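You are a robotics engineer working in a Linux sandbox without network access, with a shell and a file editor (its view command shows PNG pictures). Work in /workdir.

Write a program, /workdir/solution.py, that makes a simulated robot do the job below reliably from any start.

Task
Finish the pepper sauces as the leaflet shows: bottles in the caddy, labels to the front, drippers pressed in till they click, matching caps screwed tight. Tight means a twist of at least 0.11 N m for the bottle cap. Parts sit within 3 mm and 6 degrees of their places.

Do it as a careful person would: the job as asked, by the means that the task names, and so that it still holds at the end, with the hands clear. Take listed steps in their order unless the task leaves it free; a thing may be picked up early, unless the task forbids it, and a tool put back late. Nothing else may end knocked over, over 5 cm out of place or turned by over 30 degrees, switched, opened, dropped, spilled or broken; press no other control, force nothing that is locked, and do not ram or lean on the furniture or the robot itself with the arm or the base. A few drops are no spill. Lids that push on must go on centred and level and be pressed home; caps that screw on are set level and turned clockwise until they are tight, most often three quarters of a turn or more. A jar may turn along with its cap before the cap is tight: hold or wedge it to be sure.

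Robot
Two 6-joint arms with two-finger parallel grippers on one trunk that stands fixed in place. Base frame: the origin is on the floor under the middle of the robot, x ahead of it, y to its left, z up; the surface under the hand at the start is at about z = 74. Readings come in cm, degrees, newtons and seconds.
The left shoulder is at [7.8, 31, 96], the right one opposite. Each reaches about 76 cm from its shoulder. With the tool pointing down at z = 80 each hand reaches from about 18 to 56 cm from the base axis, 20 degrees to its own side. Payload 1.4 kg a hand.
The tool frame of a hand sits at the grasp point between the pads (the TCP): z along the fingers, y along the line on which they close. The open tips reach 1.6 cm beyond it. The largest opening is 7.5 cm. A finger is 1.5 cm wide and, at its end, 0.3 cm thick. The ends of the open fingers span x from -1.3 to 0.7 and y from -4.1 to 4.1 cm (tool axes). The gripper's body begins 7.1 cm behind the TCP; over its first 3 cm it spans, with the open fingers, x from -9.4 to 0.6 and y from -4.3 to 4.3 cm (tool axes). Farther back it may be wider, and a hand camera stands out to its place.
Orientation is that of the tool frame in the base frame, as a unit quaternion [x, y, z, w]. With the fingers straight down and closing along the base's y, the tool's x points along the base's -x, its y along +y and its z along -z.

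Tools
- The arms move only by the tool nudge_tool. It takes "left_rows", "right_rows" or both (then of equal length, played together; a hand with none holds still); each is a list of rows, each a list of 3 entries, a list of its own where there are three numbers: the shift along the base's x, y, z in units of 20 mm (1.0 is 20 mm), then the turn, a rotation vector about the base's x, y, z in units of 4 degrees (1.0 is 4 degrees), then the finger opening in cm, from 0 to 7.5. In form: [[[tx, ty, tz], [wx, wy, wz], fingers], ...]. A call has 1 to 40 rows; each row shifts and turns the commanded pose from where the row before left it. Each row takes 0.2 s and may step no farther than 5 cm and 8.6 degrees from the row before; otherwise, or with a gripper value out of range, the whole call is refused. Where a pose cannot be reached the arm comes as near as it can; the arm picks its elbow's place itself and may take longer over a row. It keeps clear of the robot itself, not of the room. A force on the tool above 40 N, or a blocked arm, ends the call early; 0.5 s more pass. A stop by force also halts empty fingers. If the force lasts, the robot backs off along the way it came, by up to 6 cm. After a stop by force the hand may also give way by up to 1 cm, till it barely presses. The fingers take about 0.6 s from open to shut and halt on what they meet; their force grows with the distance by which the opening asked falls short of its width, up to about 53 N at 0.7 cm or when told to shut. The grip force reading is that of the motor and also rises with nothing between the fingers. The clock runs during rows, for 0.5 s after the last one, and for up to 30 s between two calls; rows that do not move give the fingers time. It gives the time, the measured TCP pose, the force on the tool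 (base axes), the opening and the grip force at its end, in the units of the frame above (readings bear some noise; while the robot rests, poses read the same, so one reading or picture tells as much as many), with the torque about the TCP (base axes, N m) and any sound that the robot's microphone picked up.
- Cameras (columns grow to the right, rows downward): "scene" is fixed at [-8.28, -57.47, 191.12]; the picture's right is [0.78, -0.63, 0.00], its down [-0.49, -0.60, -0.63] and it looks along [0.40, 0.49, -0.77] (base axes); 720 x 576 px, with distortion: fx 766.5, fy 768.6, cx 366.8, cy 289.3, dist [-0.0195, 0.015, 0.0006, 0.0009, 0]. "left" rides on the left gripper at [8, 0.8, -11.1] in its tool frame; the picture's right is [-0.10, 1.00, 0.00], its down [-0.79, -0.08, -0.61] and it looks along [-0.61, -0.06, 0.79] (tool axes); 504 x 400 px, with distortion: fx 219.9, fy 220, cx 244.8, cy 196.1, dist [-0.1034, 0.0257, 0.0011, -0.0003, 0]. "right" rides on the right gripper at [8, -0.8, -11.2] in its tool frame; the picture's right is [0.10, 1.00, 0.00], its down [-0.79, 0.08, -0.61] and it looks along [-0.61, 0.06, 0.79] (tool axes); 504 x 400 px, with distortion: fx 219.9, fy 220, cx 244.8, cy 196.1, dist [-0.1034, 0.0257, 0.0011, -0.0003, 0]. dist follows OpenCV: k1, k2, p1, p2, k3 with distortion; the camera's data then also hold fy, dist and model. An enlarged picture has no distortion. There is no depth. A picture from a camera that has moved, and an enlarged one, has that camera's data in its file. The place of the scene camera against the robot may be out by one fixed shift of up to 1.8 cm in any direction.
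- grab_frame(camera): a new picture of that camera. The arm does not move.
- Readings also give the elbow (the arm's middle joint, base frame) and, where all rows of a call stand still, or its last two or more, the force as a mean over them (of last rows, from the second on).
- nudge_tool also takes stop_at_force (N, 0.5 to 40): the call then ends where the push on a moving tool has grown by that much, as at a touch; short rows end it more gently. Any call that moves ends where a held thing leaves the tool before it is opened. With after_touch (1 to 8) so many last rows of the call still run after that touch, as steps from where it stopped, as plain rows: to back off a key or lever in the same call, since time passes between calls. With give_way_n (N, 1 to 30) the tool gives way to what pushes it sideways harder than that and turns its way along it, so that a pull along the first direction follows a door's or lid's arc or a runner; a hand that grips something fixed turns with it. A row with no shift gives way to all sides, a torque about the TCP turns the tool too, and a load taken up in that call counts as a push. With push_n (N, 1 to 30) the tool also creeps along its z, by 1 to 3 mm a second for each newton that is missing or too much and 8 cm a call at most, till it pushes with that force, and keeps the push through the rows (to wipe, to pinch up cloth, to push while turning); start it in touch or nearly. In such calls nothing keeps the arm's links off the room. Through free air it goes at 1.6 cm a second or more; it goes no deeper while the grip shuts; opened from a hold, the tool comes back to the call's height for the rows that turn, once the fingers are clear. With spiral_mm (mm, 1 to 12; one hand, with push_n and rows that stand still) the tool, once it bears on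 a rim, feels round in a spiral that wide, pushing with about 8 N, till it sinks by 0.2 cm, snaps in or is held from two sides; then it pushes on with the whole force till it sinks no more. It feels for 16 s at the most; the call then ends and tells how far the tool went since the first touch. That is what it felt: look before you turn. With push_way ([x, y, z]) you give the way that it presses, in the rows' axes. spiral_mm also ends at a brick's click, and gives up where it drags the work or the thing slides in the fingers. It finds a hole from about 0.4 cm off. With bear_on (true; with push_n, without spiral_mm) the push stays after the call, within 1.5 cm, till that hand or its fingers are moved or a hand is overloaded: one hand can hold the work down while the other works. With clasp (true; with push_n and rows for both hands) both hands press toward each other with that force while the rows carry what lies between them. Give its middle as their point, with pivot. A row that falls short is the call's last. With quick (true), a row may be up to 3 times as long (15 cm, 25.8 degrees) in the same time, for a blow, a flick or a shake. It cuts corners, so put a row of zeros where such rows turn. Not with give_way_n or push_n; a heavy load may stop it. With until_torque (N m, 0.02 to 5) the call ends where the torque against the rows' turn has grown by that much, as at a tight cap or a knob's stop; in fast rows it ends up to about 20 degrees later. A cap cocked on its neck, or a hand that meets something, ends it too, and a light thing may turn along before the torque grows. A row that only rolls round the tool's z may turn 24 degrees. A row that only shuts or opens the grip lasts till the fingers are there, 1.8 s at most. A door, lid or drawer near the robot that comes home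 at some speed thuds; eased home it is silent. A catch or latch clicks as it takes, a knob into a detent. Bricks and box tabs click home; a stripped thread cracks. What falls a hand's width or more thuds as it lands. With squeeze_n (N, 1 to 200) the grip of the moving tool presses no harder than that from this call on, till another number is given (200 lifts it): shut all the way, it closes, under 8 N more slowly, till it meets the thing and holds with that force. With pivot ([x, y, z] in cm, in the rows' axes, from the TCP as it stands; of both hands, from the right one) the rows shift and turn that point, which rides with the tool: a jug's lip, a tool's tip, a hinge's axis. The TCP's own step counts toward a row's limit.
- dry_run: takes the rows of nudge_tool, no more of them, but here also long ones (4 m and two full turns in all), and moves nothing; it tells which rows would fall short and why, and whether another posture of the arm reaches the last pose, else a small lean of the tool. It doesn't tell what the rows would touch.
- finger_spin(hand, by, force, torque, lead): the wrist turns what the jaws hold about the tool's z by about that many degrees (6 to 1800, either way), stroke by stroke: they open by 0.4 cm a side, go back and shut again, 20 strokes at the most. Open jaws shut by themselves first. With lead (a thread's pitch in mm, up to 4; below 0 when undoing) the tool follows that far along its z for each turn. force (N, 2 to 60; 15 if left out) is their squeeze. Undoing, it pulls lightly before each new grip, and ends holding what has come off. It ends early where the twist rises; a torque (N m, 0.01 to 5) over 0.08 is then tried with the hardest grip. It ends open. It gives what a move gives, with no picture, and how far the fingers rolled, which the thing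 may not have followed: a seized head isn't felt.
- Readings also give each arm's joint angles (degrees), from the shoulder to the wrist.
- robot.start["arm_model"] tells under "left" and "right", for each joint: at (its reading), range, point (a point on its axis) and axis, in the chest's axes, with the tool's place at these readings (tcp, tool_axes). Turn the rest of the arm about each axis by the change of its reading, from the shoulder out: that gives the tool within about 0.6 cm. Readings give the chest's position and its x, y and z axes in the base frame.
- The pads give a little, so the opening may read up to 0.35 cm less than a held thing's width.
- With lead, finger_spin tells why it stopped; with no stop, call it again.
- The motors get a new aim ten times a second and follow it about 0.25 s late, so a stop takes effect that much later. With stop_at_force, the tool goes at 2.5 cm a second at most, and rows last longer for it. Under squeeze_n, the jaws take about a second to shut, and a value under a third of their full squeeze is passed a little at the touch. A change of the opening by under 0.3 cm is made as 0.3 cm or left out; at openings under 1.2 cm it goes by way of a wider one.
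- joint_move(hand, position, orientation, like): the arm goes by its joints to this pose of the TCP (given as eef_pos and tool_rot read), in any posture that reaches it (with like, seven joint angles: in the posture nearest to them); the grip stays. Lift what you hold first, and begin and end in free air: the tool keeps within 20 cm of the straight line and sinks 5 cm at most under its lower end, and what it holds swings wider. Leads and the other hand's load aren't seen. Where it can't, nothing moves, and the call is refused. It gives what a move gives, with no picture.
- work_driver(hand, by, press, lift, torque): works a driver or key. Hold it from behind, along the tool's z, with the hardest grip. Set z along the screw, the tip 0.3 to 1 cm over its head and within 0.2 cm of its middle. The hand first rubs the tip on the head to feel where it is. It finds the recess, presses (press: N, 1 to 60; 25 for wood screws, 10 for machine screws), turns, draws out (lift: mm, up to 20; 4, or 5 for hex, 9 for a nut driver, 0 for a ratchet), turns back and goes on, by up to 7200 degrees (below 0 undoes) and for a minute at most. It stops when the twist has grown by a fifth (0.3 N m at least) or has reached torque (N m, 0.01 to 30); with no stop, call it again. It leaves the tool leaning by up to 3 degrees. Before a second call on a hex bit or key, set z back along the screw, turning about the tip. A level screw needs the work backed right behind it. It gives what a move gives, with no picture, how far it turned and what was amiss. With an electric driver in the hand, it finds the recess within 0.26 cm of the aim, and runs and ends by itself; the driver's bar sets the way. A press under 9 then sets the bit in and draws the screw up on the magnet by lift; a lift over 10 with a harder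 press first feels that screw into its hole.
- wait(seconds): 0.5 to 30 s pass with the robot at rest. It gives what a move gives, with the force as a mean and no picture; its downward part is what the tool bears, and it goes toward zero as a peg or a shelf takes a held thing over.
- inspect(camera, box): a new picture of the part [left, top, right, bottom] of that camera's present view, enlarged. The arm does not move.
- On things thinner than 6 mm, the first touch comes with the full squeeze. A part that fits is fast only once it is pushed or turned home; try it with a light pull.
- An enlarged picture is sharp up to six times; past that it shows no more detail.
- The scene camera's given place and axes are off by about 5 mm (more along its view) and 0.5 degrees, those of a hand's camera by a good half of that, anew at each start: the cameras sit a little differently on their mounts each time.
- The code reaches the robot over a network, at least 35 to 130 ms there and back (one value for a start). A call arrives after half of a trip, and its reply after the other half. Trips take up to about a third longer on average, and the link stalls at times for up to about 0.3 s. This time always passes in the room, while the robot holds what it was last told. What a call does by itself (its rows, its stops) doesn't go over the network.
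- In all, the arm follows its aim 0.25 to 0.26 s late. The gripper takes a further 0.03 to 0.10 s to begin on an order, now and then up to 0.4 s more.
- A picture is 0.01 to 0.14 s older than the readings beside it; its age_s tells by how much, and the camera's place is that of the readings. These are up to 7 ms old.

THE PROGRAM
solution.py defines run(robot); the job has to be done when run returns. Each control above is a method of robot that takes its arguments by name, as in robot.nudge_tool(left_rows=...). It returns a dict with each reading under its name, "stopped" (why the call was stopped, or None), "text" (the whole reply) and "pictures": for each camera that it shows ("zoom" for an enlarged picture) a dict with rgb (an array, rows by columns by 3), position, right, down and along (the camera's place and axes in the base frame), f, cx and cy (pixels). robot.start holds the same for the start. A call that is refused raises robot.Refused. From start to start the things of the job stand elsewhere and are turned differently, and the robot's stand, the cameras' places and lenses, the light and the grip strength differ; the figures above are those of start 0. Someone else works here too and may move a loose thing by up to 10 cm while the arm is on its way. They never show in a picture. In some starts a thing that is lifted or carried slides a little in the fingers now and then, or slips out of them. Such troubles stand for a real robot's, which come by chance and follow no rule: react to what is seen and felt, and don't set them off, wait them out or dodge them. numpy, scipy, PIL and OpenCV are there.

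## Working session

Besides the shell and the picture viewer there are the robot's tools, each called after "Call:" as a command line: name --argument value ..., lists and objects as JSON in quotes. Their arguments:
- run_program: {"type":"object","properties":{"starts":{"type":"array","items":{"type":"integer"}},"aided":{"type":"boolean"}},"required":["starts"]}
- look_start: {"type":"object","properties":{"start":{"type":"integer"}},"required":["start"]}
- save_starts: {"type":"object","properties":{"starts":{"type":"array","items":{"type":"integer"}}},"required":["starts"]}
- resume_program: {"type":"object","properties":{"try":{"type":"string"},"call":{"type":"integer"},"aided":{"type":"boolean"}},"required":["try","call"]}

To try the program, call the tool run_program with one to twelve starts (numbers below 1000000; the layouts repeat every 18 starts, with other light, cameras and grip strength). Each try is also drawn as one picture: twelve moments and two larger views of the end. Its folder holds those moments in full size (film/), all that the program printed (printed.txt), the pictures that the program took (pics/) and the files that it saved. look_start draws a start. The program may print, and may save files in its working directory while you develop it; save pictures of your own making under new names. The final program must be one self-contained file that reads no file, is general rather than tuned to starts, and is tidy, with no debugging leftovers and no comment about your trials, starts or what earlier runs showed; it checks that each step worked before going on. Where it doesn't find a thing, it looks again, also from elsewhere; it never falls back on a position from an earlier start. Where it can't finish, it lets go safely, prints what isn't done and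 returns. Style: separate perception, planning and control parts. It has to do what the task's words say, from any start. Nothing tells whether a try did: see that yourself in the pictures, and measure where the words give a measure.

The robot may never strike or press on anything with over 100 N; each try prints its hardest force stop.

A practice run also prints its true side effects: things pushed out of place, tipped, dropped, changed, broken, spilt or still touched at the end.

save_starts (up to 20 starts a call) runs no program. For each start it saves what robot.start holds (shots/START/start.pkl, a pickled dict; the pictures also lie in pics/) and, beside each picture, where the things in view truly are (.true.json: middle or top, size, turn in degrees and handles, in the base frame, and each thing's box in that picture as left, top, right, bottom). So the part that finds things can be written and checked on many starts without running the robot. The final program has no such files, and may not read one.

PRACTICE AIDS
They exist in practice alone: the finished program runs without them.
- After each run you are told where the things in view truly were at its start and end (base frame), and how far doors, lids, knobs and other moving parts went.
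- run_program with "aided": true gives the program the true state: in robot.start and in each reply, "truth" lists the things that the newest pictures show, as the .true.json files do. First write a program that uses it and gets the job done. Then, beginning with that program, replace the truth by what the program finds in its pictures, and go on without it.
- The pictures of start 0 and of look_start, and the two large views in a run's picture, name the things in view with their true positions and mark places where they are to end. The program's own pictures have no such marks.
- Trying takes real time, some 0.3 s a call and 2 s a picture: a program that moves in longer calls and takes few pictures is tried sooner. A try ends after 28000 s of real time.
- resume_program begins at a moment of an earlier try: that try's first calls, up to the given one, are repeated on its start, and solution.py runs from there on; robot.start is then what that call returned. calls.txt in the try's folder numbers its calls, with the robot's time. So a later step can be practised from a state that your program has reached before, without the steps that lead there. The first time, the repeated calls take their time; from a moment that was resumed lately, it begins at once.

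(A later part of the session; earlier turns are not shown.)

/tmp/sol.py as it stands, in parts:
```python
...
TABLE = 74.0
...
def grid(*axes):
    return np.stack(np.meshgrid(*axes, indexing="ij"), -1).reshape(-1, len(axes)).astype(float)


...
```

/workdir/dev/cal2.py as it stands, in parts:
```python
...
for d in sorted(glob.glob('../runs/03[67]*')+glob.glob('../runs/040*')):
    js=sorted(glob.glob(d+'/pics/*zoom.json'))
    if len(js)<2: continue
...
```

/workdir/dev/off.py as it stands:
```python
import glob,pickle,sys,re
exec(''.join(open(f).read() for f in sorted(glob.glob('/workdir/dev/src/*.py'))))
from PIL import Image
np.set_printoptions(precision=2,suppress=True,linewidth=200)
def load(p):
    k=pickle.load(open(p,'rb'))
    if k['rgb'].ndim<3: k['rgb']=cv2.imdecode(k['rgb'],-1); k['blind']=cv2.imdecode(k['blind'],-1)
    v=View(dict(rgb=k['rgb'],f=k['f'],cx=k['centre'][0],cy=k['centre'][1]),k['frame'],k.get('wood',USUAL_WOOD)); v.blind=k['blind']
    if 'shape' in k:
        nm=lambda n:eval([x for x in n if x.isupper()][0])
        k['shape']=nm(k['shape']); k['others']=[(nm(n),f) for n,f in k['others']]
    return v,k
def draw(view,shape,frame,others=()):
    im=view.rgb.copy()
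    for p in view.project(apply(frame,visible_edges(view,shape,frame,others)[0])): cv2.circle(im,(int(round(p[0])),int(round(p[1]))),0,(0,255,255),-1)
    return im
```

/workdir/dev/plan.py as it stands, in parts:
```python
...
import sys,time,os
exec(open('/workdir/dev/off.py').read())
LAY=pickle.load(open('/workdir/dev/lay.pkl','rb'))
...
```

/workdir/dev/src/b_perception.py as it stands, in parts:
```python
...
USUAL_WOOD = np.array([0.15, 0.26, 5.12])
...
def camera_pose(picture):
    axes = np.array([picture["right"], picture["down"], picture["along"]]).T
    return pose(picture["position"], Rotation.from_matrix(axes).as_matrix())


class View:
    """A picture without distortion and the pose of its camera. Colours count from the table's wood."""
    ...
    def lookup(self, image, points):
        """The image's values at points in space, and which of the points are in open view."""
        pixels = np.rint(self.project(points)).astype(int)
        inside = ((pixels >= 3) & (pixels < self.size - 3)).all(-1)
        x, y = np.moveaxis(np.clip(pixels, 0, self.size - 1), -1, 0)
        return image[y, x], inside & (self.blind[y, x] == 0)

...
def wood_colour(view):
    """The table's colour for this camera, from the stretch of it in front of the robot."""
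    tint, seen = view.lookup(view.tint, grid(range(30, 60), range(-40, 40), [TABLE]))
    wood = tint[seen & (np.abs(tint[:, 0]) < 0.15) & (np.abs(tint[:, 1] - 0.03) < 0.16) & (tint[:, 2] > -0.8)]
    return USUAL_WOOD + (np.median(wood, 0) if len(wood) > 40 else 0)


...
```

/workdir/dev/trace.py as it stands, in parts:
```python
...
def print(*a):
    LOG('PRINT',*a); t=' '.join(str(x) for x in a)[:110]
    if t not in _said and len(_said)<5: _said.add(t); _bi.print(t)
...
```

View /tmp/m.png

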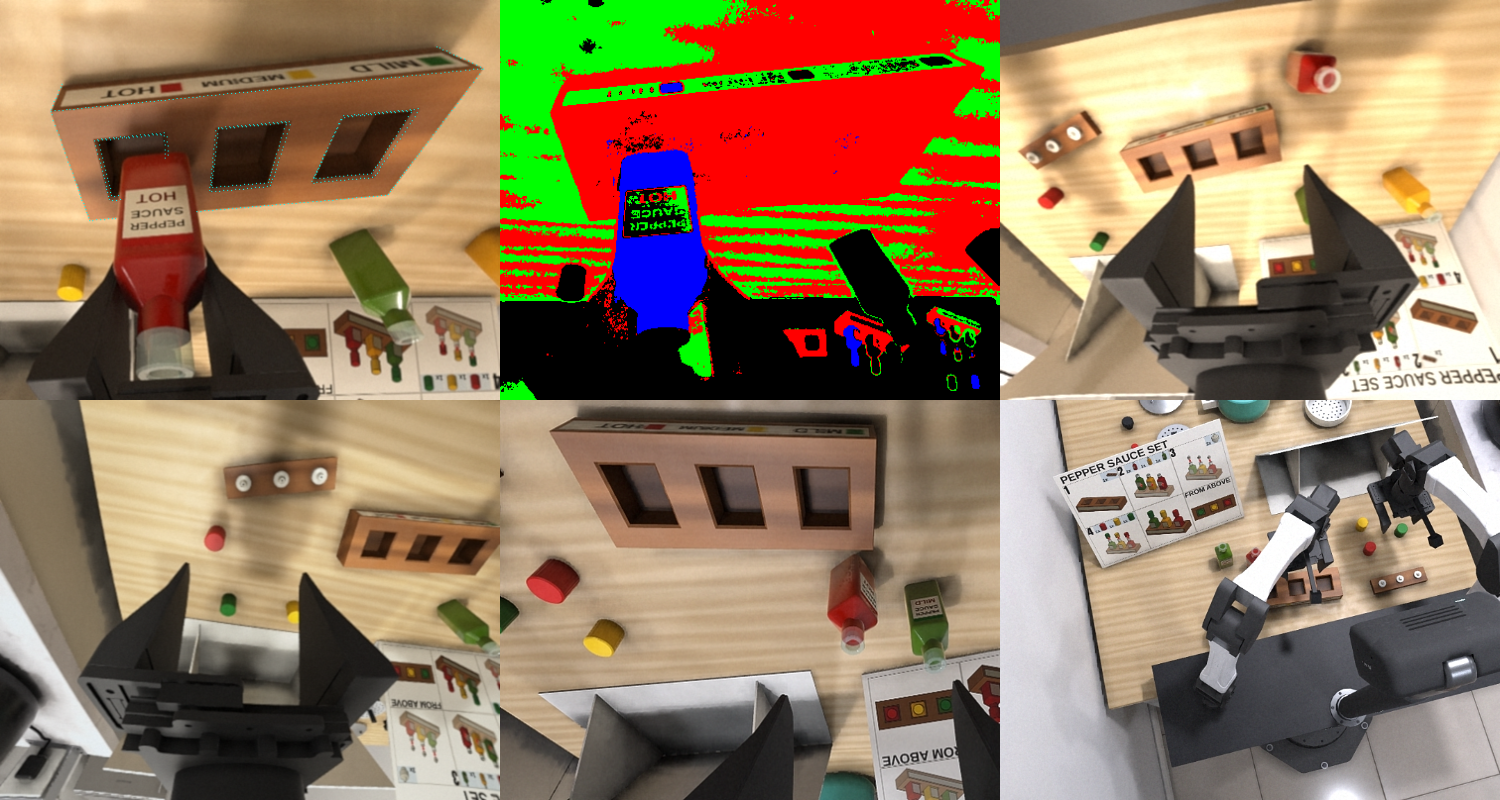

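```bash
cd /workdir/dev; cat > wood2.py <<'E'
exec(open('/workdir/dev/off.py').read())
import json,os
def pic(p):
    d=json.load(open(p)); d['rgb']=np.array(Image.open(p[:-4]+'png').convert('RGB')); return d
def est(v,sat=250):
    P=grid(range(25,60),range(-40,40),[TABLE]); t,seen=v.lookup(v.tint,P); rgb=v.lookup(v.rgb,P)[0]
    ok=seen&(np.abs(t[:,0])<0.15)&(np.abs(t[:,1]-0.03)<0.16)&(t[:,2]>-0.8)
    s=(rgb[ok].max(1)>=sat).mean() if ok.any() else 0
    ok&=rgb.max(1)<sat
    return (np.median(t[ok],0) if ok.sum()>40 else np.full(3,np.nan)),s
for d in sorted(glob.glob('../runs/037*')+glob.glob('../runs/04[01]*')):
    js=sorted(glob.glob(d+'/pics/*zoom.json'))[:70]; out=''
    for s in('left','right'):
        P=pic(d+'/pics/000_%s.json'%s); v=View(P,camera_pose(P)); w0=wood_colour(v)-USUAL_WOOD; w1,sat=est(v)
        f=P['f']; E=[]
        for p in js:
            j=json.load(open(p))
            if j['f']<600 and (j['position'][1]>5 if s=='left' else j['position'][1]<-12):
                Q=pic(p); E.append(est(View(Q,camera_pose(Q)))[0])
                if len(E)>5: break
        E=np.array(E).reshape(-1,3); m=np.nanmedian(E,0)
        out+=' | %s %s sat %.2f d_unsat %s d_later %s'%(s[0],w0,sat,(w1-w0)[:2],m-w0)
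    print(os.path.basename(d)[-3:],re.sub(r'\s+',' ',out).replace('0.','.'),flush=True)
E
python3 wood2.py 2>&1 | grep -v Warn
```

```text
132  | l [ .01 -.01 -.05] sat .00 d_unsat [ . -.] d_later [-. -.01 -.08] | r [-.02 -.03 . ] sat .00 d_unsat [ . -.] d_later [ . .01 -.15]
133  | l [. .1 .1] sat .14 d_unsat [.01 . ] d_later [ .02 -. -.1 ] | r [.04 .09 .03] sat .04 d_unsat [-. -.] d_later [ .01 .01 -.07]
134  | l [-.01 -.05 .03] sat .00 d_unsat [-. -.] d_later [ .01 .02 -.24] | r [-.02 -.01 .01] sat .00 d_unsat [-. -.] d_later [ . .01 -.17]
135  | l [-.02 -.01 .25] sat .37 d_unsat [.01 .01] d_later [ .03 .02 -.15] | r [-.01 . .16] sat .20 d_unsat [.01 .01] d_later [ .02 .01 -.12]
136  | l [-.01 -. .05] sat .00 d_unsat [-. .] d_later [-. -.01 -.07] | r [ . . -.13] sat .00 d_unsat [-. -.] d_later [-.01 -.03 .04]
137  | l [-.07 -.06 .04] sat .00 d_unsat [-. -.] d_later [ .01 .02 -.15] | r [-.05 -.04 -.02] sat .00 d_unsat [-. -.] d_later [ .01 .01 -.27]
138  | l [-.04 -.04 -. ] sat .00 d_unsat [-. -.] d_later [ .01 .02 -.18] | r [-.04 -.01 -.09] sat .00 d_unsat [-. -.] d_later [ . .01 -.2 ]
139  | l [-. .01 -.07] sat .00 d_unsat [-. -.] d_later [-.01 -.01 -.02] | r [ .02 .02 -.09] sat .00 d_unsat [-. -.] d_later [-.02 -.01 -.16]
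140  | l [ .03 .07 -.08] sat .00 d_unsat [-. -.] d_later [-. . .02] | r [-.01 .03 .06] sat .00 d_unsat [-. -.01] d_later [ . -.01 -.07]
141  | l [ . .02 -.05] sat .00 d_unsat [ . -.] d_later [-. -. -.02] | r [ .03 .03 -.06] sat .00 d_unsat [-. -.] d_later [ .01 .01 -.09]
142  | l [. .06 .01] sat .00 d_unsat [-. -.] d_later [-. -.01 -.18] | r [-.02 . -.05] sat .00 d_unsat [-. -.] d_later [-. -.02 -.04]
143  | l [-.05 -.07 . ] sat .00 d_unsat [-. -.] d_later [ .01 .01 -.14] | r [-.03 -.03 -.1 ] sat .00 d_unsat [-. -.] d_later [ .01 .02 -.1 ]
144  | l [-.02 -.04 -.06] sat .00 d_unsat [-. -.] d_later [ .01 .02 -.15] | r [-.01 -.03 .07] sat .00 d_unsat [-. -.] d_later [-. -.01 -.18]
145  | l [. .02 .03] sat .00 d_unsat [ . -.] d_later [ .02 .03 -.31] | r [ .06 .08 -.1 ] sat .00 d_unsat [-. -.] d_later [ .01 .01 -.22]
146  | l [-.01 .01 .02] sat .00 d_unsat [-. -.] d_later [-. -.01 -.12] | r [-.01 .02 -.11] sat .00 d_unsat [-. -.] d_later [ .01 .01 -.13]
147  | l [-.01 -.02 .22] sat .36 d_unsat [.01 .01] d_later [ . -. -.08] | r [ .01 -. -.13] sat .00 d_unsat [-. -.] d_later [-.01 -.01 -. ]
148  | l [-.04 -.06 -.01] sat .00 d_unsat [ . -.] d_later [-. -.01 -.08] | r [ .09 .02 -.1 ] sat .00 d_unsat [-. -.] d_later [ . . -.17]
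149  | l [ . -.03 .03] sat .00 d_unsat [ . -.] d_later [ .02 .02 -.24] | r [-.04 -.04 .14] sat .01 d_unsat [-. -.] d_later [ .02 .02 -.37]
150  | l [-.01 .06 -.02] sat .00 d_unsat [. .] d_later [-. -.01 -.12] | r [ .04 .04 -.05] sat .00 d_unsat [. .] d_later [-. -.01 -.02]
151  | l [-.01 -.01 .25] sat .57 d_unsat [.02 .01] d_later [ .03 .02 -.25] | r [.03 .02 .03] sat .00 d_unsat [-. -.] d_later [-. -.01 -.01]
152  | l [-.02 -.05 .24] sat .11 d_unsat [.01 . ] d_later [ .05 .04 -.24] | r [-.01 .02 .12] sat .00 d_unsat [ . -.] d_later [ .01 -. -.03]
153  | l [ .01 .05 -.02] sat .00 d_unsat [-. -.] d_later [ .01 .02 -.24] | r [ .03 .08 -.11] sat .00 d_unsat [-. -.] d_later [ .01 .02 -.23]
154  | l [-.05 -.08 .22] sat .12 d_unsat [ . -.] d_later [ .01 .01 -.07] | r [-.01 -.02 .06] sat .02 d_unsat [. .] d_later [-.01 -.02 .08]
155  | l [-.06 -.04 .04] sat .00 d_unsat [-. -.] d_later [ .01 .01 -.16] | r [-.01 . -. ] sat .00 d_unsat [-. -.] d_later [ .01 . -.2 ]
156  | l [-.05 -.04 .14] sat .01 d_unsat [-. -.] d_later [-. -.01 -.13] | r [-.04 .01 .27] sat .58 d_unsat [.03 .01] d_later [ .03 .01 -.13]
157  | l [ .01 -.01 -.03] sat .00 d_unsat [-. -.] d_later [-.01 -.02 -. ] | r [-.01 -.04 .04] sat .00 d_unsat [-. -.] d_later [-.01 -.01 -.01]
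158  | l [-.01 -.01 .2 ] sat .27 d_unsat [.02 . ] d_later [ .02 . -.08] | r [.02 .02 . ] sat .00 d_unsat [ . -.] d_later [-.01 -.02 .01]
159  | l [-.04 -.04 -.03] sat .00 d_unsat [. .] d_later [ . -. -.08] | r [ .01 -.01 -.07] sat .00 d_unsat [. .] d_later [ .01 . -.1 ]
160  | l [-.03 .06 .26] sat .69 d_unsat [.1 .01] d_later [ .08 -.01 -.15] | r [-.01 .03 .03] sat .00 d_unsat [-. -.] d_later [ .01 . -.03]
161  | l [-.01 .05 .12] sat .07 d_unsat [. .] d_later [ .01 -.01 -.11] | r [-.01 .06 .08] sat .00 d_unsat [-. -.] d_later [ .01 . -.14]
162  | l [.02 .03 .06] sat .00 d_unsat [. .] d_later [ .02 .02 -.15] | r [.01 .04 .08] sat .00 d_unsat [-. -.] d_later [-. -.02 -.09]
163  | l [-.02 -.04 .18] sat .01 d_unsat [ . -.] d_later [ .04 .04 -.11] | r [-.02 -.01 .24] sat .36 d_unsat [.02 . ] d_later [ .03 .02 -.21]
164  | l [-.01 .06 .2 ] sat .38 d_unsat [.01 .01] d_later [ . -.01 -.16] | r [. .07 .06] sat .00 d_unsat [-. -.] d_later [ .01 .01 -.21]
166  | l [-.02 -.06 .04] sat .00 d_unsat [. .] d_later [ . -.01 -.06] | r [-.05 -.07 -.02] sat .00 d_unsat [-. -.] d_later [-. -.01 -.01]
167  | l [.04 .03 .07] sat .04 d_unsat [ . -.] d_later [ .02 .02 -.29] | r [ .06 .05 -.02] sat .00 d_unsat [-. -.] d_later [ .01 .02 -.17]
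168  | l [.02 .03 .1 ] sat .12 d_unsat [. .] d_later [ . -.01 -.05] | r [ .04 .05 -.09] sat .00 d_unsat [. .] d_later [ . . -.02]
```

```bash
cd /workdir/runs; grep -h "has been moved\|not where it was" 0[23][0-9]*/printed.txt 040*/printed.txt 2>/dev/null| sort | uniq -c | sort -rn | head -20; L=041_start163/log.txt; n=$(grep -n "RECOVER" $L | head -1 | cut -d: -f1); sed -n "$((n-12)),$((n+3))p" $L | cut -c1-220
```

```text
     17 Starting over: the caddy is not where it was
      4 Starting over: the caddy has been moved
      2 Starting over: the yellow cap has been moved
      2 Starting over: the red bottle is not where it was
      2 Starting over: the green cap is not where it was
      2 Starting over: the dripper rest is not where it was
      1 Starting over: the green cap has been moved
      1 Starting over: the green bottle has been moved
[141 382]   v57 examine r red bottle r3.0 sc 0.99 sh 0.87 n 166 at [36.16 15.01 74.05] moved [0.45 0.87 0.05] yaw -120.5 tilt 0.9 err [ 2.4 -0.6 -0.6  0.4 -0.3  0.2]
[141 382]     read_faces [ 1. -1. -1. -6.]
[144 387]   v58 examine r red bottle r0.6 sc 1.00 sh 0.76 n 208 at [36.15 14.65 74.21] moved [ 0.01 -0.08  0.16] yaw -120.7 tilt 0.5 err [ 2.  -0.5 -0.3  0.2 -0.4  0.2]
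[145 392]   v59 examine r red bottle r3.0 sc 1.00 sh 0.83 n 161 at [36.11 14.68 74.25] moved [-0.03 -0.05  0.2 ] yaw -121.0 tilt 0.6 err [ 2.  -0.5 -0.3  0.2 -0.4  0.2]
[145 392]     read_faces [ 1. -2. -1. -6.]
[149 402]   v60 examine r red bottle r0.6 sc 1.00 sh 0.79 n 210 at [36.2  14.54 74.16] moved [ 0.06 -0.09  0.01] yaw -121.2 tilt 0.3 err [ 1.9 -0.4 -0.3  0.2 -0.4  0.1]
[149 402]     read_faces [ 1. -3. -1. -6.]
[151 406]     grip (0, 30) -> 3.99 at [36.1 14.4 80.1] h59 t14
[153 411]   v61 close red bottle held True sh 0.90 n 120 moved [ 0.09  0.08 -0.07] turn [-0.8  0.   0.1] tilt 2.1 local [ 1.2  -0.04  5.94]
[153 411] insert right caddy  
[154 414]     reply stopped in row 3 (right hand): the force on the tool passed its limit  [] force [-3.7 -4.5 -1. ] width 3.99
[154 414] PRINT Starting over: the right arm was stopped: stopped in row 3 (right hand): the force on the tool passed its limit at 40 N (the readings are from after the stop); the commanded pose is now the measured one
[154 414] RECOVER the right arm was stopped: stopped in row 3 (right hand): the force on the tool passed its limit at 40 N (the readings are from after the stop); the commanded pose is now the measured one ['attempt:2262
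[157 420] set_bottle red
[157 420] insert right caddy  
[158 427]     travel r [ 46.1 -13.8  86.4] h104 t15 miss [ 0.12 -0.06 -0.22]
```

```bash
cd /workdir/runs; L=041_start161/log.txt; grep -n "RECOVER\|INJECT" $L | cut -c1-200 | head -24; n=$(grep -n "RECOVER" $L | head -1 | cut -d: -f1); sed -n "$((n-12)),$((n+1))p" $L | cut -c1-200
```

```text
96:[83 174] RECOVER the right hand does not get to the red bottle ['attempt:2262', 'set_bottle:2144', 'fetch:1992', 'pick:1900', 'approach:1891']
264:[267 702] PRINT INJECT dripper at [ 39. -25.  80.] True
268:[269 705] RECOVER left the tool ['attempt:2262', 'set_dripper:2164', 'insert:2096', 'move:1710', '_travel:2446']
533:[468 1223] RECOVER the dripper is not where it was ['attempt:2262', 'set_dripper:2162', 'fetch:1982', 'visit:1822', 'look:1799']
619:[538 1412] RECOVER the dripper has been moved ['attempt:2262', 'set_dripper:2162', 'fetch:1982', 'visit:1822', 'look:1802']
639:[546 1429] RECOVER the dripper is not where it was ['attempt:2262', 'set_dripper:2162', 'fetch:1992', 'pick:1900', 'approach:1880', 'look:1799']
705:[610 1560] RECOVER the left arm was stopped: stopped in row 7 (left hand): the force on the tool passed its limit at 41 N (the readings are from after the stop); the commanded pose is now the meas
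713:[622 1592] RECOVER the left arm was stopped: stopped in row 2 (left hand): the force on the tool passed its limit at 41 N (the readings are from after the stop); the commanded pose is now the meas
721:[634 1623] RECOVER the left arm was stopped: stopped in row 3 (left hand): the force on the tool passed its limit at 42 N (the readings are from after the stop); the commanded pose is now the meas
729:[644 1655] RECOVER the left arm was stopped: stopped in row 7 (left hand): the force on the tool passed its limit at 41 N (the readings are from after the stop); the commanded pose is now the meas
737:[658 1692] RECOVER the left arm was stopped: stopped in row 3 (left hand): the force on the tool passed its limit at 41 N (the readings are from after the stop); the commanded pose is now the meas
745:[671 1726] RECOVER the left arm was stopped: stopped in row 3 (left hand): the force on the tool passed its limit at 41 N (the readings are from after the stop); the commanded pose is now the meas
753:[683 1758] RECOVER the left arm was stopped: stopped in row 3 (left hand): the force on the tool passed its limit at 42 N (the readings are from after the stop); the commanded pose is now the meas
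761:[697 1796] RECOVER the left arm was stopped: stopped in row 6 (left hand): the force on the tool passed its limit at 40 N (the readings are from after the stop); the commanded pose is now the meas
769:[709 1828] RECOVER the left arm was stopped: stopped in row 1 (left hand): the force on the tool passed its limit at 40 N (the readings are from after the stop); the commanded pose is now the meas
776:[720 1860] RECOVER the left arm was stopped: stopped in row 10 (left hand): the force on the tool passed its limit at 42 N (the readings are from after the stop); the commanded pose is now the mea
783:[732 1894] RECOVER the left arm was stopped: stopped in row 10 (left hand): the arm was blocked (hand on something outside); the commanded pose is now the measured one ['attempt:2262', 'empty_hand
790:[746 1928] RECOVER the left arm was stopped: stopped in row 8 (left hand): the force on the tool passed its limit at 41 N (the readings are from after the stop); the commanded pose is now the meas
797:[758 1961] RECOVER the left arm was stopped: stopped in row 6 (left hand): the force on the tool passed its limit at 41 N (the readings are from after the stop); the commanded pose is now the meas
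804:[770 1991] RECOVER the left arm was stopped: stopped in row 4 (left hand): the force on the tool passed its limit at 43 N (the readings are from after the stop); the commanded pose is now the meas
811:[783 2024] RECOVER the left arm was stopped: stopped in row 6 (left hand): the force on the tool passed its limit at 42 N (the readings are from after the stop); the commanded pose is now the meas
820:[796 2057] RECOVER the left arm was stopped: stopped in row 6 (left hand): the force on the tool passed its limit at 40 N (the readings are from after the stop); the commanded pose is now the meas
828:[808 2088] RECOVER the left arm was stopped: stopped in row 5 (left hand): the force on the tool passed its limit at 42 N (the readings are from after the stop); the commanded pose is now the meas
836:[820 2117] RECOVER the left arm was stopped: stopped in row 5 (left hand): the force on the tool passed its limit at 40 N (the readings are from after the stop); the commanded pose is now the meas
[68 150]     grasp 0.3 right [32.3 19.4 80.8] h94 t25
[68 150] pick right red bottle 
[69 154]     travel l [ 27.  30. 102.] h0 t6 miss [ 0.07  0.03 -0.38]
[70 158]     travel r [32.6 15.6 89. ] h94 t25 miss [-0.07  0.04 -0.3 ]
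[71 160]   v31 examine r red bottle r3.0 sc 1.00 sh 0.95 n 166 at [31.31 21.   74.09] moved [-0.98  1.59  0.08] yaw 5.1 tilt 0.6 err [-1.3  1.  -0.3  0.1 -0.2  0.1]
[71 160]     read_faces [-1.  0.  0.  2.]
[75 165]   v32 examine r red bottle r0.6 sc 1.00 sh 0.86 n 222 at [31.57 20.51 74.39] moved [ 0.09 -0.28  0.32] yaw 5.1 tilt 0.3 err [-1.2  0.9 -0.6  0.3 -0.4  0.1]
[75 165]     read_faces [-2.  0.  0.  2.]
[78 168]   v33 examine r red bottle r0.6 sc 1.00 sh 0.88 n 216 at [31.46 20.56 74.12] moved [-0.11  0.02 -0.08] yaw 5.8 tilt 0.5 err [-1.3  0.9 -0.5  0.3 -0.4 -0.1]
[78 168]     read_faces [-3.  0.  0.  2.]
[83 174]     settle missed [ 0.31  0.5   0.72  1.14 -0.12  0.23]
[83 174] PRINT Starting over: the right hand does not get to the red bottle
[83 174] RECOVER the right hand does not get to the red bottle ['attempt:2262', 'set_bottle:2144', 'fetch:1992', 'pick:1900', 'approach:1891']
[87 179] set_bottle red
```

```bash
cd /workdir/runs; L=041_start161/log.txt; sed -n "680,716p" $L | grep -v "examine" | cut -c1-200; echo; L=041_start168/log.txt; grep -n "RECOVER\|INJECT" $L | cut -c1-130 | head -9; n=$(grep -n "RECOVER.*stopped" $L | head -1 | cut -d: -f1); sed -n "$((n-24)),$((n+1))p" $L | grep -v examine | cut -c1-200
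```

```text
[581 1505]     travel l [27.9  1.9 89.6] h-52 t15 miss [-0.01 -0.1  -0.01]
[582 1511]     identify dripper L90 sh 0.92 sc 0.99
[582 1512]     grasp 5.2 left [31.5 -0.8 76. ] h-121 t30
[582 1512] pick left dripper 
[583 1515]     travel l [33.   1.8 81.2] h-121 t30 miss [-0.19  0.07 -0.17]
[588 1519]   v362 close dripper  True sh 0.93 n 289 moved [-0. -0. -0.] turn [-0.4  0.2  0. ] tilt 0.4 local [30.54 -1.4  75.08]
[590 1521]   v363 close dripper  True sh 0.95 n 292 moved [-0.08 -0.    0.01] turn [ 0.1 -0.1 -0.2] tilt 0.3 local [30.46 -1.41 75.09]
[596 1525]   v364 close dripper  True sh 0.96 n 291 moved [0.01 0.02 0.05] turn [ 0.   0.  -0.1] tilt 0.3 local [30.47 -1.38 75.14]
[597 1527]     grip (0, 30) -> 1.84 at [30.7 -1.  76.1] h-121 t31
[599 1529]   v365 close dripper held True sh 0.95 n 195 moved [-0.06  0.03 -0.01] turn [ 0.1 -0.   0. ] tilt 0.8 local [ 0.07 -0.04  1.08]
[599 1529] put_down left green bottle 
[599 1538]     stopover L0 [36.22 13.89 74.81] 40 short 6
[600 1546]     travel l [35.5 13.3 79.4] h-140 t53 miss [ 0.16  0.22 -0.12]
[601 1546]   v366 close dripper held True sh 0.95 n 197 moved [-0.   -0.01  0.02] turn [ 0.  -0.1  0.1] tilt 82.8 local [ 0.08 -0.04  1.07]
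[610 1560]     reply stopped in row 7 (left hand): the force on the tool passed its limit a [] force [-0.5  1.1  3.5] width 1.81
[610 1560] PRINT Starting over: the left arm was stopped: stopped in row 7 (left hand): the force on the tool passed its limit at 41 N (the readings are from after the stop); the commanded pose is now
[610 1560] RECOVER the left arm was stopped: stopped in row 7 (left hand): the force on the tool passed its limit at 41 N (the readings are from after the stop); the commanded pose is now the measured
[613 1564] set_dripper green
[613 1564] put_down left green bottle 
[613 1575]     stopover L0 [36.22 13.89 74.81] 40 short 6
[614 1580]     travel l [35.5 13.3 79.4] h-140 t53 miss [ 0.29 -0.31  0.38]
[615 1581]   v367 close dripper held True sh 0.95 n 193 moved [-0.  0.  0.] turn [-0. -0. -0.] tilt 83.6 local [ 0.08 -0.04  1.07]
[622 1592]     reply stopped in row 2 (left hand): the force on the tool passed its limit a [] force [-0.6  0.9  4.8] width 1.81
[622 1592] PRINT Starting over: the left arm was stopped: stopped in row 2 (left hand): the force on the tool passed its limit at 41 N (the readings are from after the stop); the commanded pose is now
[622 1592] RECOVER the left arm was stopped: stopped in row 2 (left hand): the force on the tool passed its limit at 41 N (the readings are from after the stop); the commanded pose is now the measured
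[625 1596] set_dripper green
[625 1596] put_down left green bottle 
[625 1604]     stopover L0 [36.22 13.89 74.81] 40 short 6

82:[62 153] RECOVER the red bottle is not where it was ['attempt:2262', 'set_bottle:2144', 'fetch:1992', 'pick:1900', 'approach:18
247:[219 612] PRINT INJECT dripper at [ 28. -25.  79.] False
251:[221 616] RECOVER left the tool ['attempt:2262', 'set_dripper:2164', 'insert:2096', 'move:1710', '_travel:2446']
429:[354 926] RECOVER a pose is out of the right arm's reach ['attempt:2262', 'set_dripper:2169', 'let_go:1921', 'withdraw:1929', 
453:[364 976] RECOVER the dripper stands elsewhere than planned for ['attempt:2262', 'set_dripper:2162', 'fetch:1987', 'rescue:195
486:[400 1052] RECOVER the dripper is not where it was ['attempt:2262', 'set_dripper:2162', 'fetch:1982', 'visit:1822', 'look:1799
638:[475 1242] RECOVER the dripper is not where it was ['attempt:2262', 'set_dripper:2162', 'fetch:1992', 'pick:1900', 'approach:1
698:[499 1292] RECOVER the dripper is not where it was ['attempt:2262', 'set_dripper:2162', 'fetch:1992', 'pick:1900', 'approach:1
756:[522 1346] RECOVER the dripper is not where it was ['attempt:2262', 'set_dripper:2162', 'fetch:1992', 'pick:1900', 'approach:1
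[599 1530]     identify dripper L90 sh 0.87 sc 0.98
[599 1530]     grasp 3.9 left [42.1 25.  76. ] h84 t35
[599 1530] pick left dripper 
[600 1534]     travel l [41.8 21.5 80.9] h84 t35 miss [0.16 0.1  0.05]
[604 1538]   v522 close dripper  True sh 0.96 n 273 moved [-0.   -0.02  0.01] turn [ 0.3 -0.1 -0.1] tilt 0.3 local [41.83 26.18 75.  ]
[606 1539]   v523 close dripper  True sh 0.96 n 288 moved [ 0.03 -0.01 -0.  ] turn [-0.2 -0.   0.2] tilt 0.1 local [41.86 26.16 75.  ]
[608 1541]   v524 close dripper  True sh 0.97 n 292 moved [-0.03 -0.06  0.  ] turn [ 0. -0.  0.] tilt 0.2 local [41.83 26.11 75.  ]
[610 1543]     grip (0, 30) -> 1.86 at [41.8 25.6 76.1] h86 t35
[612 1545]   v525 close dripper held True sh 0.99 n 213 moved [ 0.06 -0.02  0.01] turn [-0.2 -0.1  0.1] tilt 0.1 local [ 0.18 -0.02  1.16]
[612 1545] put_down left red bottle 
[612 1552]     stopover L0 [43.18 19.93 74.81] -80 short 3
[613 1560]     travel l [43.  20.9 79.4] h100 t52 miss [-0.1   0.01  0.12]
[614 1561]   v526 close dripper held True sh 0.95 n 208 moved [-0.   -0.    0.02] turn [-0.6  0.1  0.1] tilt 86.4 local [ 0.19 -0.02  1.15]
[618 1569]     reply stopped in row 8 (left hand): the arm was blocked (hand on something o [] force [-0.8 -1.8  2.4] width 1.86
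[618 1569] PRINT Starting over: the left arm was stopped: stopped in row 8 (left hand): the arm was blocked (hand on something outside); the commanded pose is now the measured one
[618 1569] RECOVER the left arm was stopped: stopped in row 8 (left hand): the arm was blocked (hand on something outside); the commanded pose is now the measured one ['attempt:2262', 'set_dripper:216
[620 1571] set_dripper red
```

View /workdir/runs/041_start161/film.png

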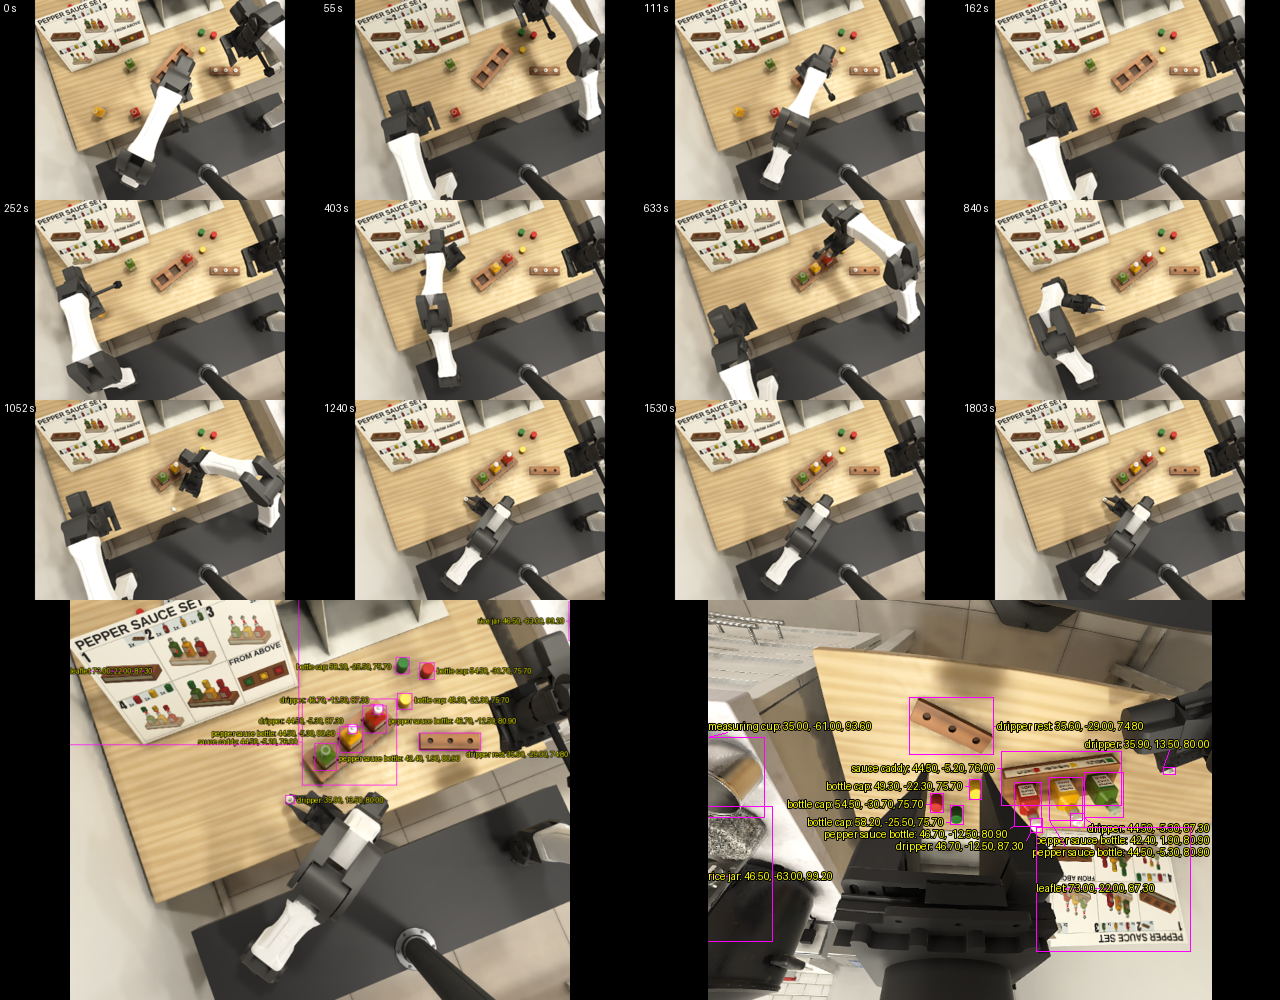

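```bash
cd /workdir/dev; cat res.py | head -40; sed -n 150,158p ../runs/041_start163/calls.txt; ls ../runs/041_start163/film | head -30; for s in 156 157 159 164 167; do echo == $s; L=../runs/041_start$s/log.txt; grep -n "RECOVER" $L | grep -v "left the tool\|not where\|been moved" | cut -c1-220; done
```

```text
_Arm=Arm
class Arm(_Arm):
    def __init__(self,robot,side):
        if 'arm_model' not in robot.start or side not in robot.start.get('pictures',{}):
            now=dict(robot.start)
            s0=_pk.load(open('/workdir/shots/16/start.pkl','rb'))
            robot.start=s0; _Arm.__init__(self,robot,side); self.take(robot.wait(seconds=.5)); self.lead=np.zeros(6)
        else: _Arm.__init__(self,robot,side)
        self.take(robot.wait(seconds=.5)); self.lead=np.zeros(6)
150 292.1 s nudge_tool
151 294.7 s nudge_tool
152 297.2 s nudge_tool
153 297.3 s inspect
154 299.1 s nudge_tool
155 300.7 s nudge_tool
156 302.1 s nudge_tool
157 305.2 s nudge_tool
158 311.7 s nudge_tool
00_0s.png
01_36s.png
02_77s.png
03_122s.png
04_179s.png
05_262s.png
06_328s.png
07_462s.png
08_644s.png
09_797s.png
10_933s.png
11_1039s.png
== 156
491:[481 1349] RECOVER the left hand does not get to the dripper ['attempt:2262', 'set_dripper:2162', 'fetch:1992', 'pick:1900', 'approach:1891']
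505:[514 1381] RECOVER the left hand does not get to the dripper ['attempt:2262', 'set_dripper:2162', 'fetch:1992', 'pick:1900', 'approach:1891']
540:[550 1470] RECOVER the dripper stands elsewhere than planned for ['attempt:2262', 'set_dripper:2162', 'fetch:1992', 'pick:1900', 'approach:1882']
== 157
210:[185 521] RECOVER a pose is out of the left arm's reach ['attempt:2262', 'set_dripper:2162', 'fetch:1992', 'pick:1900', 'approach:1884', 'reach:1615', 'line:1565', 'run:1552']
== 159
222:[217 580] RECOVER the left hand does not get to the dripper ['attempt:2262', 'set_dripper:2162', 'fetch:1992', 'pick:1900', 'approach:1891']
== 164
120:[117 262] RECOVER a pose is out of the right arm's reach ['attempt:2262', 'set_bottle:2150', 'let_go:1921', 'withdraw:1929', 'line:1565', 'run:1552']
219:[210 549] RECOVER the dripper stands elsewhere than planned for ['attempt:2262', 'set_dripper:2162', 'fetch:1992', 'pick:1900', 'approach:1882']
418:[417 1073] RECOVER the right arm was stopped: stopped in row 6 (right hand): the arm was blocked (hand on something outside); the commanded pose is now the measured one ['attempt:2262', 'set_dripper:2162', 'fetch:199
429:[430 1096] RECOVER the right arm was stopped: stopped in row 7 (right hand): the arm was blocked (hand on something outside); the commanded pose is now the measured one ['attempt:2262', 'set_dripper:2162', 'fetch:199
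569:[613 1516] RECOVER the dripper did not click ['attempt:2262', 'set_dripper:2165', 'press_home:2125']
== 167
161:[141 354] RECOVER the red bottle stands elsewhere than planned for ['attempt:2262', 'set_bottle:2144', 'fetch:1992', 'pick:1900', 'approach:1882']
```

```bash
cd /workdir/dev; cat > ../solution.py <<'E'
def run(robot):
    r=robot.wait(seconds=0.5)
    print({k:v for k,v in r.items() if 'joint' in k or 'eef' in k or 'rot' in k or 'elbow' in k})
    robot.grab_frame(camera='scene')
E
show(){ L=../runs/041_start$1/log.txt; sed -n "$2p" $L | grep -v read_faces | cut -c1-190; echo; }; show 157 201,210; show 159 210,222; show 164 112,120; show 164 212,219; show 167 154,161; show 164 558,569
```

```text
[180 486]     grasp 2.5 right [ 34.5 -24.9  77.5] h-84 t18
[180 496]     grasp 2.5 left [ 35.1 -20.   77.5] h-69 t18
[180 505]     grasp 2.5 left [ 35.1 -20.   77.5] h-69 t18
[180 505] pick left dripper 
[181 514]     travel l [ 34.4 -18.2  83.2] h-69 t18 miss [-0.03  0.17 -0.41]
[182 516]   v75 examine l dripper rest r3.0 sc 1.00 sh 0.98 n 103 at [ 32.3  -27.83  74.8 ] moved [-2.2  -2.63  0.83] yaw 78.3 tilt 0.4 err [ 1.6  8.4  3.7  0.4  0.6 -1. ]
[184 520]   v76 examine l dripper rest r0.6 sc 1.00 sh 0.99 n 114 at [ 32.63 -28.71  74.89] moved [ 0.22 -1.03  0.32] yaw 77.9 tilt 0.7 err [ 1.6  8.6  4.   0.6  0.7 -1.2]
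[185 521]   v77 close dripper  True sh 0.97 n 247 moved [ 0.06 -0.1  -0.09] turn [ 0.1 -0.1  0. ] tilt 0.2 local [ 4.92 -0.08  1.51]
[185 521] PRINT Starting over: a pose is out of the left arm's reach
[185 521] RECOVER a pose is out of the left arm's reach ['attempt:2262', 'set_dripper:2162', 'fetch:1992', 'pick:1900', 'approach:1884', 'reach:1615', 'line:1565', 'run:1552']

[206 559] pick left dripper 
[208 571]     travel l [ 29.5 -14.   83.4] h-154 t0 miss [-1.13 -3.36 -6.87]
[209 572]   v75 examine l dripper rest r3.0 sc 1.00 sh 1.00 n 124 at [ 30.43 -10.86  74.58] moved [-0.7  -1.65  0.54] yaw 69.7 tilt 1.4 err [-0.2  0.8 -1.7  0.1 -0.1  0.1]
[210 573]     settle missed [ -1.93  -4.98  -9.83   1.87  -2.35 -37.77]
[211 574]   v76 examine l dripper rest r0.6 sc 1.00 sh 0.99 n 181 at [ 30.47 -10.81  74.47] moved [-0.    0.01 -0.  ] yaw 69.8 tilt 1.2 err [-0.2  0.7 -1.6  0.1  0.  -0.1]
[212 575]   v77 close dripper  True sh 0.93 n 158 moved [-0.04 -0.12 -0.36] turn [-0.2  0.   0. ] tilt 0.2 local [-5.12 -0.01  1.24]
[213 577]     settle missed [ -2.06  -5.04 -12.05   2.03  -2.38 -35.59]
[214 578]   v78 close dripper  True sh 0.93 n 156 moved [-0.03 -0.07 -0.04] turn [-0.2 -0.  -0. ] tilt 0.4 local [-5.2  -0.01  1.2 ]
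[215 578]     settle missed [ -2.1   -5.1  -12.69   1.85  -2.46 -35.43]
[216 579]   v79 close dripper  True sh 0.93 n 156 moved [ 0.01 -0.01  0.  ] turn [-0.1 -0.  -0. ] tilt 0.5 local [-5.21 -0.02  1.2 ]
[217 580]     settle missed [ -2.08  -5.11 -12.68   1.79  -2.51 -35.45]
[217 580] PRINT Starting over: the left hand does not get to the dripper
[217 580] RECOVER the left hand does not get to the dripper ['attempt:2262', 'set_dripper:2162', 'fetch:1992', 'pick:1900', 'approach:1891']

[107 238]     HOVER red bottle h0.60 True calls 8 at entry [0.03 0.01] z 0.64 tilt 1.5
[111 246]     SINK red bottle want 1.74 got 1.70 calls 4 F [-0.6 -0.1 -0.7]
[113 250]   v41 close red bottle held True sh 0.92 n 123 moved [-0.05  0.21  0.01] turn [ 0.8  0.1 -0.2] tilt 1.9 local [3.34 0.03 5.84]
[114 253]   v42 examine r caddy r0.6 sc 1.00 sh 1.00 n 631 at [42.92 -0.09 74.02] moved [-0.06 -0.07 -0.  ] yaw 112.2 tilt 0.4 err [-1.4 -2.9  0.3 -0.5 -0.6  0.1]
[114 253]     ENTERED red bottle True [-0.1   0.1   1.99] tilt 1.9
[117 262]     grip (5.4,) -> 5.39 at [45.9 -7.5 81.7] h-69 t26
[117 262] PRINT Starting over: a pose is out of the right arm's reach
[117 262] RECOVER a pose is out of the right arm's reach ['attempt:2262', 'set_bottle:2150', 'let_go:1921', 'withdraw:1929', 'line:1565', 'run:1552']

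[205 531] pick left dripper 
[206 540]     travel l [ 35.3 -15.5  83.3] h44 t6 miss [  0.12  -1.69 -11.81]
[207 541]   v75 examine l dripper rest r3.0 sc 0.90 sh 0.72 n 151 at [ 35.17 -20.51  74.44] moved [-1.82 -0.67  0.56] yaw 101.0 tilt 0.3 err [-0.7  6.2  0.1 -0.1  0.2 -0.4]
[208 545]   v76 examine l dripper rest r0.6 sc 0.86 sh 0.75 n 181 at [ 35.29 -21.06  74.42] moved [ 0.12 -0.55 -0.02] yaw 100.8 tilt 0.5 err [-0.7  6.2  0.1 -0.1  0.2 -0.4]
[209 547]   v77 examine l dripper rest r11.0 sc 1.00 sh 1.00 n 117 at [ 35.35 -22.09  74.78] moved [-1.65 -2.25  0.9 ] yaw 100.6 tilt 1.3 err [-0.7  6.2  0.1 -0.1  0.2 -0.4]
[210 549]   v78 examine l dripper rest r0.6 sc 0.99 sh 1.00 n 229 at [ 35.38 -22.13  74.7 ] moved [ 0.03 -0.04 -0.07] yaw 100.8 tilt 1.4 err [-0.7  6.2  0.1 -0.1  0.2 -0.4]
[210 549] PRINT Starting over: the dripper stands elsewhere than planned for
[210 549] RECOVER the dripper stands elsewhere than planned for ['attempt:2262', 'set_dripper:2162', 'fetch:1992', 'pick:1900', 'approach:1882']

[138 346]     grasp 0.0 right [38.9 11.9 80.8] h20 t15
[138 346] pick right red bottle 
[139 348]     travel l [ 27.  30. 102.] h0 t6 miss [-0.21  0.11 -0.5 ]
[140 352]     travel r [36.8 11.1 89.5] h20 t15 miss [-0.04 -0.03 -0.17]
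[141 354]   v52 examine r red bottle r3.0 sc 1.00 sh 0.82 n 158 at [39.   13.35 73.93] moved [ 0.06  1.5  -0.07] yaw 20.0 tilt 0.2 err [-0.4  0.9 -2.1  0.3 -0.1  0.1]
[141 354] PRINT Starting over: the red bottle stands elsewhere than planned for
[141 354] RECOVER the red bottle stands elsewhere than planned for ['attempt:2262', 'set_bottle:2144', 'fetch:1992', 'pick:1900', 'approach:1882']

[586 1478]   v249 close yellow bottle  True sh 0.89 n 270 moved [ 0.02 -0.01  0.12] turn [-0.  -0.1 -0. ] tilt 0.2 local [-0.26  0.23  1.1 ]
[586 1478]     HOVER dripper h0.45 True calls 3 at entry [0.04 0.01] z 0.28 tilt 0.8
[589 1482]     SINK dripper want 1.09 got 1.27 calls 3 F [-2.5  2.3  0.8]
[591 1484]   v250 close dripper held True sh 0.94 n 162 moved [-0.01 -0.01 -0.01] turn [-0.1  0.2  0. ] tilt 2.0 local [ 0.12 -0.02  1.85]
[591 1484]   v251 close yellow bottle  True sh 0.88 n 240 moved [-0.09 -0.06 -0.13] turn [-0.1  0.2 -0.2] tilt 0.4 local [-0.29  0.33  0.97]
[591 1484]     ENTERED dripper True [-0.06 -0.03  0.09] tilt 2.0
[600 1498]     PRESS False calls 9 F [ 0.4 -2.  27.4] moved [-0.44 -0.05 -1.04  0.1   1.43  0.05] t2
[602 1501]     grip (2.75,) -> 2.73 at [42.5 -0.9 88.6] h-130 t2
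[604 1504]     grip (0,) -> 1.85 at [42.7 -0.9 89.1] h-130 t1
[613 1516]     PRESS False calls 9 F [-0.2 -0.2 24.8] moved [-0.51  0.05 -1.36  0.3   1.79 -0.06] t1
[613 1516] PRINT Starting over: the dripper did not click
[613 1516] RECOVER the dripper did not click ['attempt:2262', 'set_dripper:2165', 'press_home:2125']
```

Call:
resume_program --try "041_start163" --call 154 --aided true

```text
start 163: the program ran to its end; ended at 300 s after 2 calls; force stops 1, the hardest at 40 N; side effects: ps red bottle is still touched; picture: runs/042_start163/film.png
truly, at the start (base frame, cm): sauce caddy middle [54.8, -4.7, 76.0], turned -77.0 degrees; pepper sauce bottle middle [58.6, 14.8, 79.9], turned -61.0 degrees; pepper sauce bottle middle [48.7, 25.9, 79.9], turned 36.0 degrees; pepper sauce bottle middle [50.2, 11.6, 79.9], turned 0.0 degrees; dripper middle [36.8, -25.4, 76.0], turned -98.0 degrees; bottle cap middle [63.5, -27.9, 75.7], turned -71.0 degrees; dripper middle [36.1, -30.4, 76.0], turned -98.0 degrees; bottle cap middle [67.4, -19.6, 75.7], turned -108.0 degrees; dripper middle [35.4, -35.3, 76.0], turned -98.0 degrees; bottle cap middle [55.0, -30.6, 75.7], turned 28.0 degrees; dripper rest middle [36.1, -30.4, 74.8], turned -98.0 degrees
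truly, at the end (base frame, cm): sauce caddy middle [43.6, -6.4, 76.0], turned -78.0 degrees; pepper sauce bottle middle [58.6, 14.8, 79.9], turned -61.0 degrees; pepper sauce bottle middle [43.6, -6.3, 80.9], turned -78.0 degrees; pepper sauce bottle middle [35.2, 13.1, 80.5], turned -121.0 degrees; dripper middle [36.8, -25.4, 76.0], turned -98.0 degrees; bottle cap middle [63.5, -27.9, 75.7], turned -71.0 degrees; dripper middle [36.1, -30.4, 76.0], turned -98.0 degrees; bottle cap middle [67.4, -19.6, 75.7], turned -108.0 degrees; dripper middle [35.4, -35.3, 76.0], turned -98.0 degrees; bottle cap middle [55.0, -30.6, 75.7], turned 28.0 degrees; leaflet middle [77.6, 23.3, 87.3], turned -78.0 degrees; dripper rest middle [36.1, -30.4, 74.8], turned -98.0 degrees
{'left_eef_pos': [26.97, 29.5, 102.15], 'left_tool_rot': [0.005, 0.999, 0.003, 0.048], 'left_joint angles': [1.6, -8.3, 0.0, 102.1, 80.7, 90.5, 1.0], 'left_elbow': [4.21, 30.0, 122.09], 'right_eef_pos': [35.21, 13.82, 80.71], 'right_tool_rot': [-0.488, 0.867, 0.036, 0.09], 'right_joint angles': [56.8, 72.5, 0.0, 28.6, 67.9, 91.0, -2.0], 'right_elbow': [20.9, -7.31, 104.01]}
```

```bash
cd /workdir/runs; ls 042_start163/pics; sed -n '/^\[15[1-8] /p' 041_start163/log.txt | cut -c1-160 | head -12; python3 - <<'E'
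import pickle
s=pickle.load(open('/workdir/shots/16/start.pkl','rb')); print(s['arm_model']['right']['range'], s['arm_model']['right']['at'])
E
```

```text
189_scene.json
189_scene.png
[151 406]     grip (0, 30) -> 3.99 at [36.1 14.4 80.1] h59 t14
[153 411]   v61 close red bottle held True sh 0.90 n 120 moved [ 0.09  0.08 -0.07] turn [-0.8  0.   0.1] tilt 2.1 local [ 1.2  -0.04  5.94]
[153 411] insert right caddy  
[154 414]     reply stopped in row 3 (right hand): the force on the tool passed its limit  [] force [-3.7 -4.5 -1. ] width 3.99
[154 414] PRINT Starting over: the right arm was stopped: stopped in row 3 (right hand): the force on the tool passed its limit at 40 N (the readings are from a
[154 414] RECOVER the right arm was stopped: stopped in row 3 (right hand): the force on the tool passed its limit at 40 N (the readings are from after the stop
[157 420] set_bottle red
[157 420] insert right caddy  
[158 427]     travel r [ 46.1 -13.8  86.4] h104 t15 miss [ 0.12 -0.06 -0.22]
[[-148.0, 173.0], [-88.0, 118.0], [0.0, 0.0], [2.0, 175.0], [-88.0, 88.0], [2.0, 178.0], [-118.0, 118.0]] [12.02, 7.84, 0.0, 98.87, 73.19, 89.4, 11.87]
```

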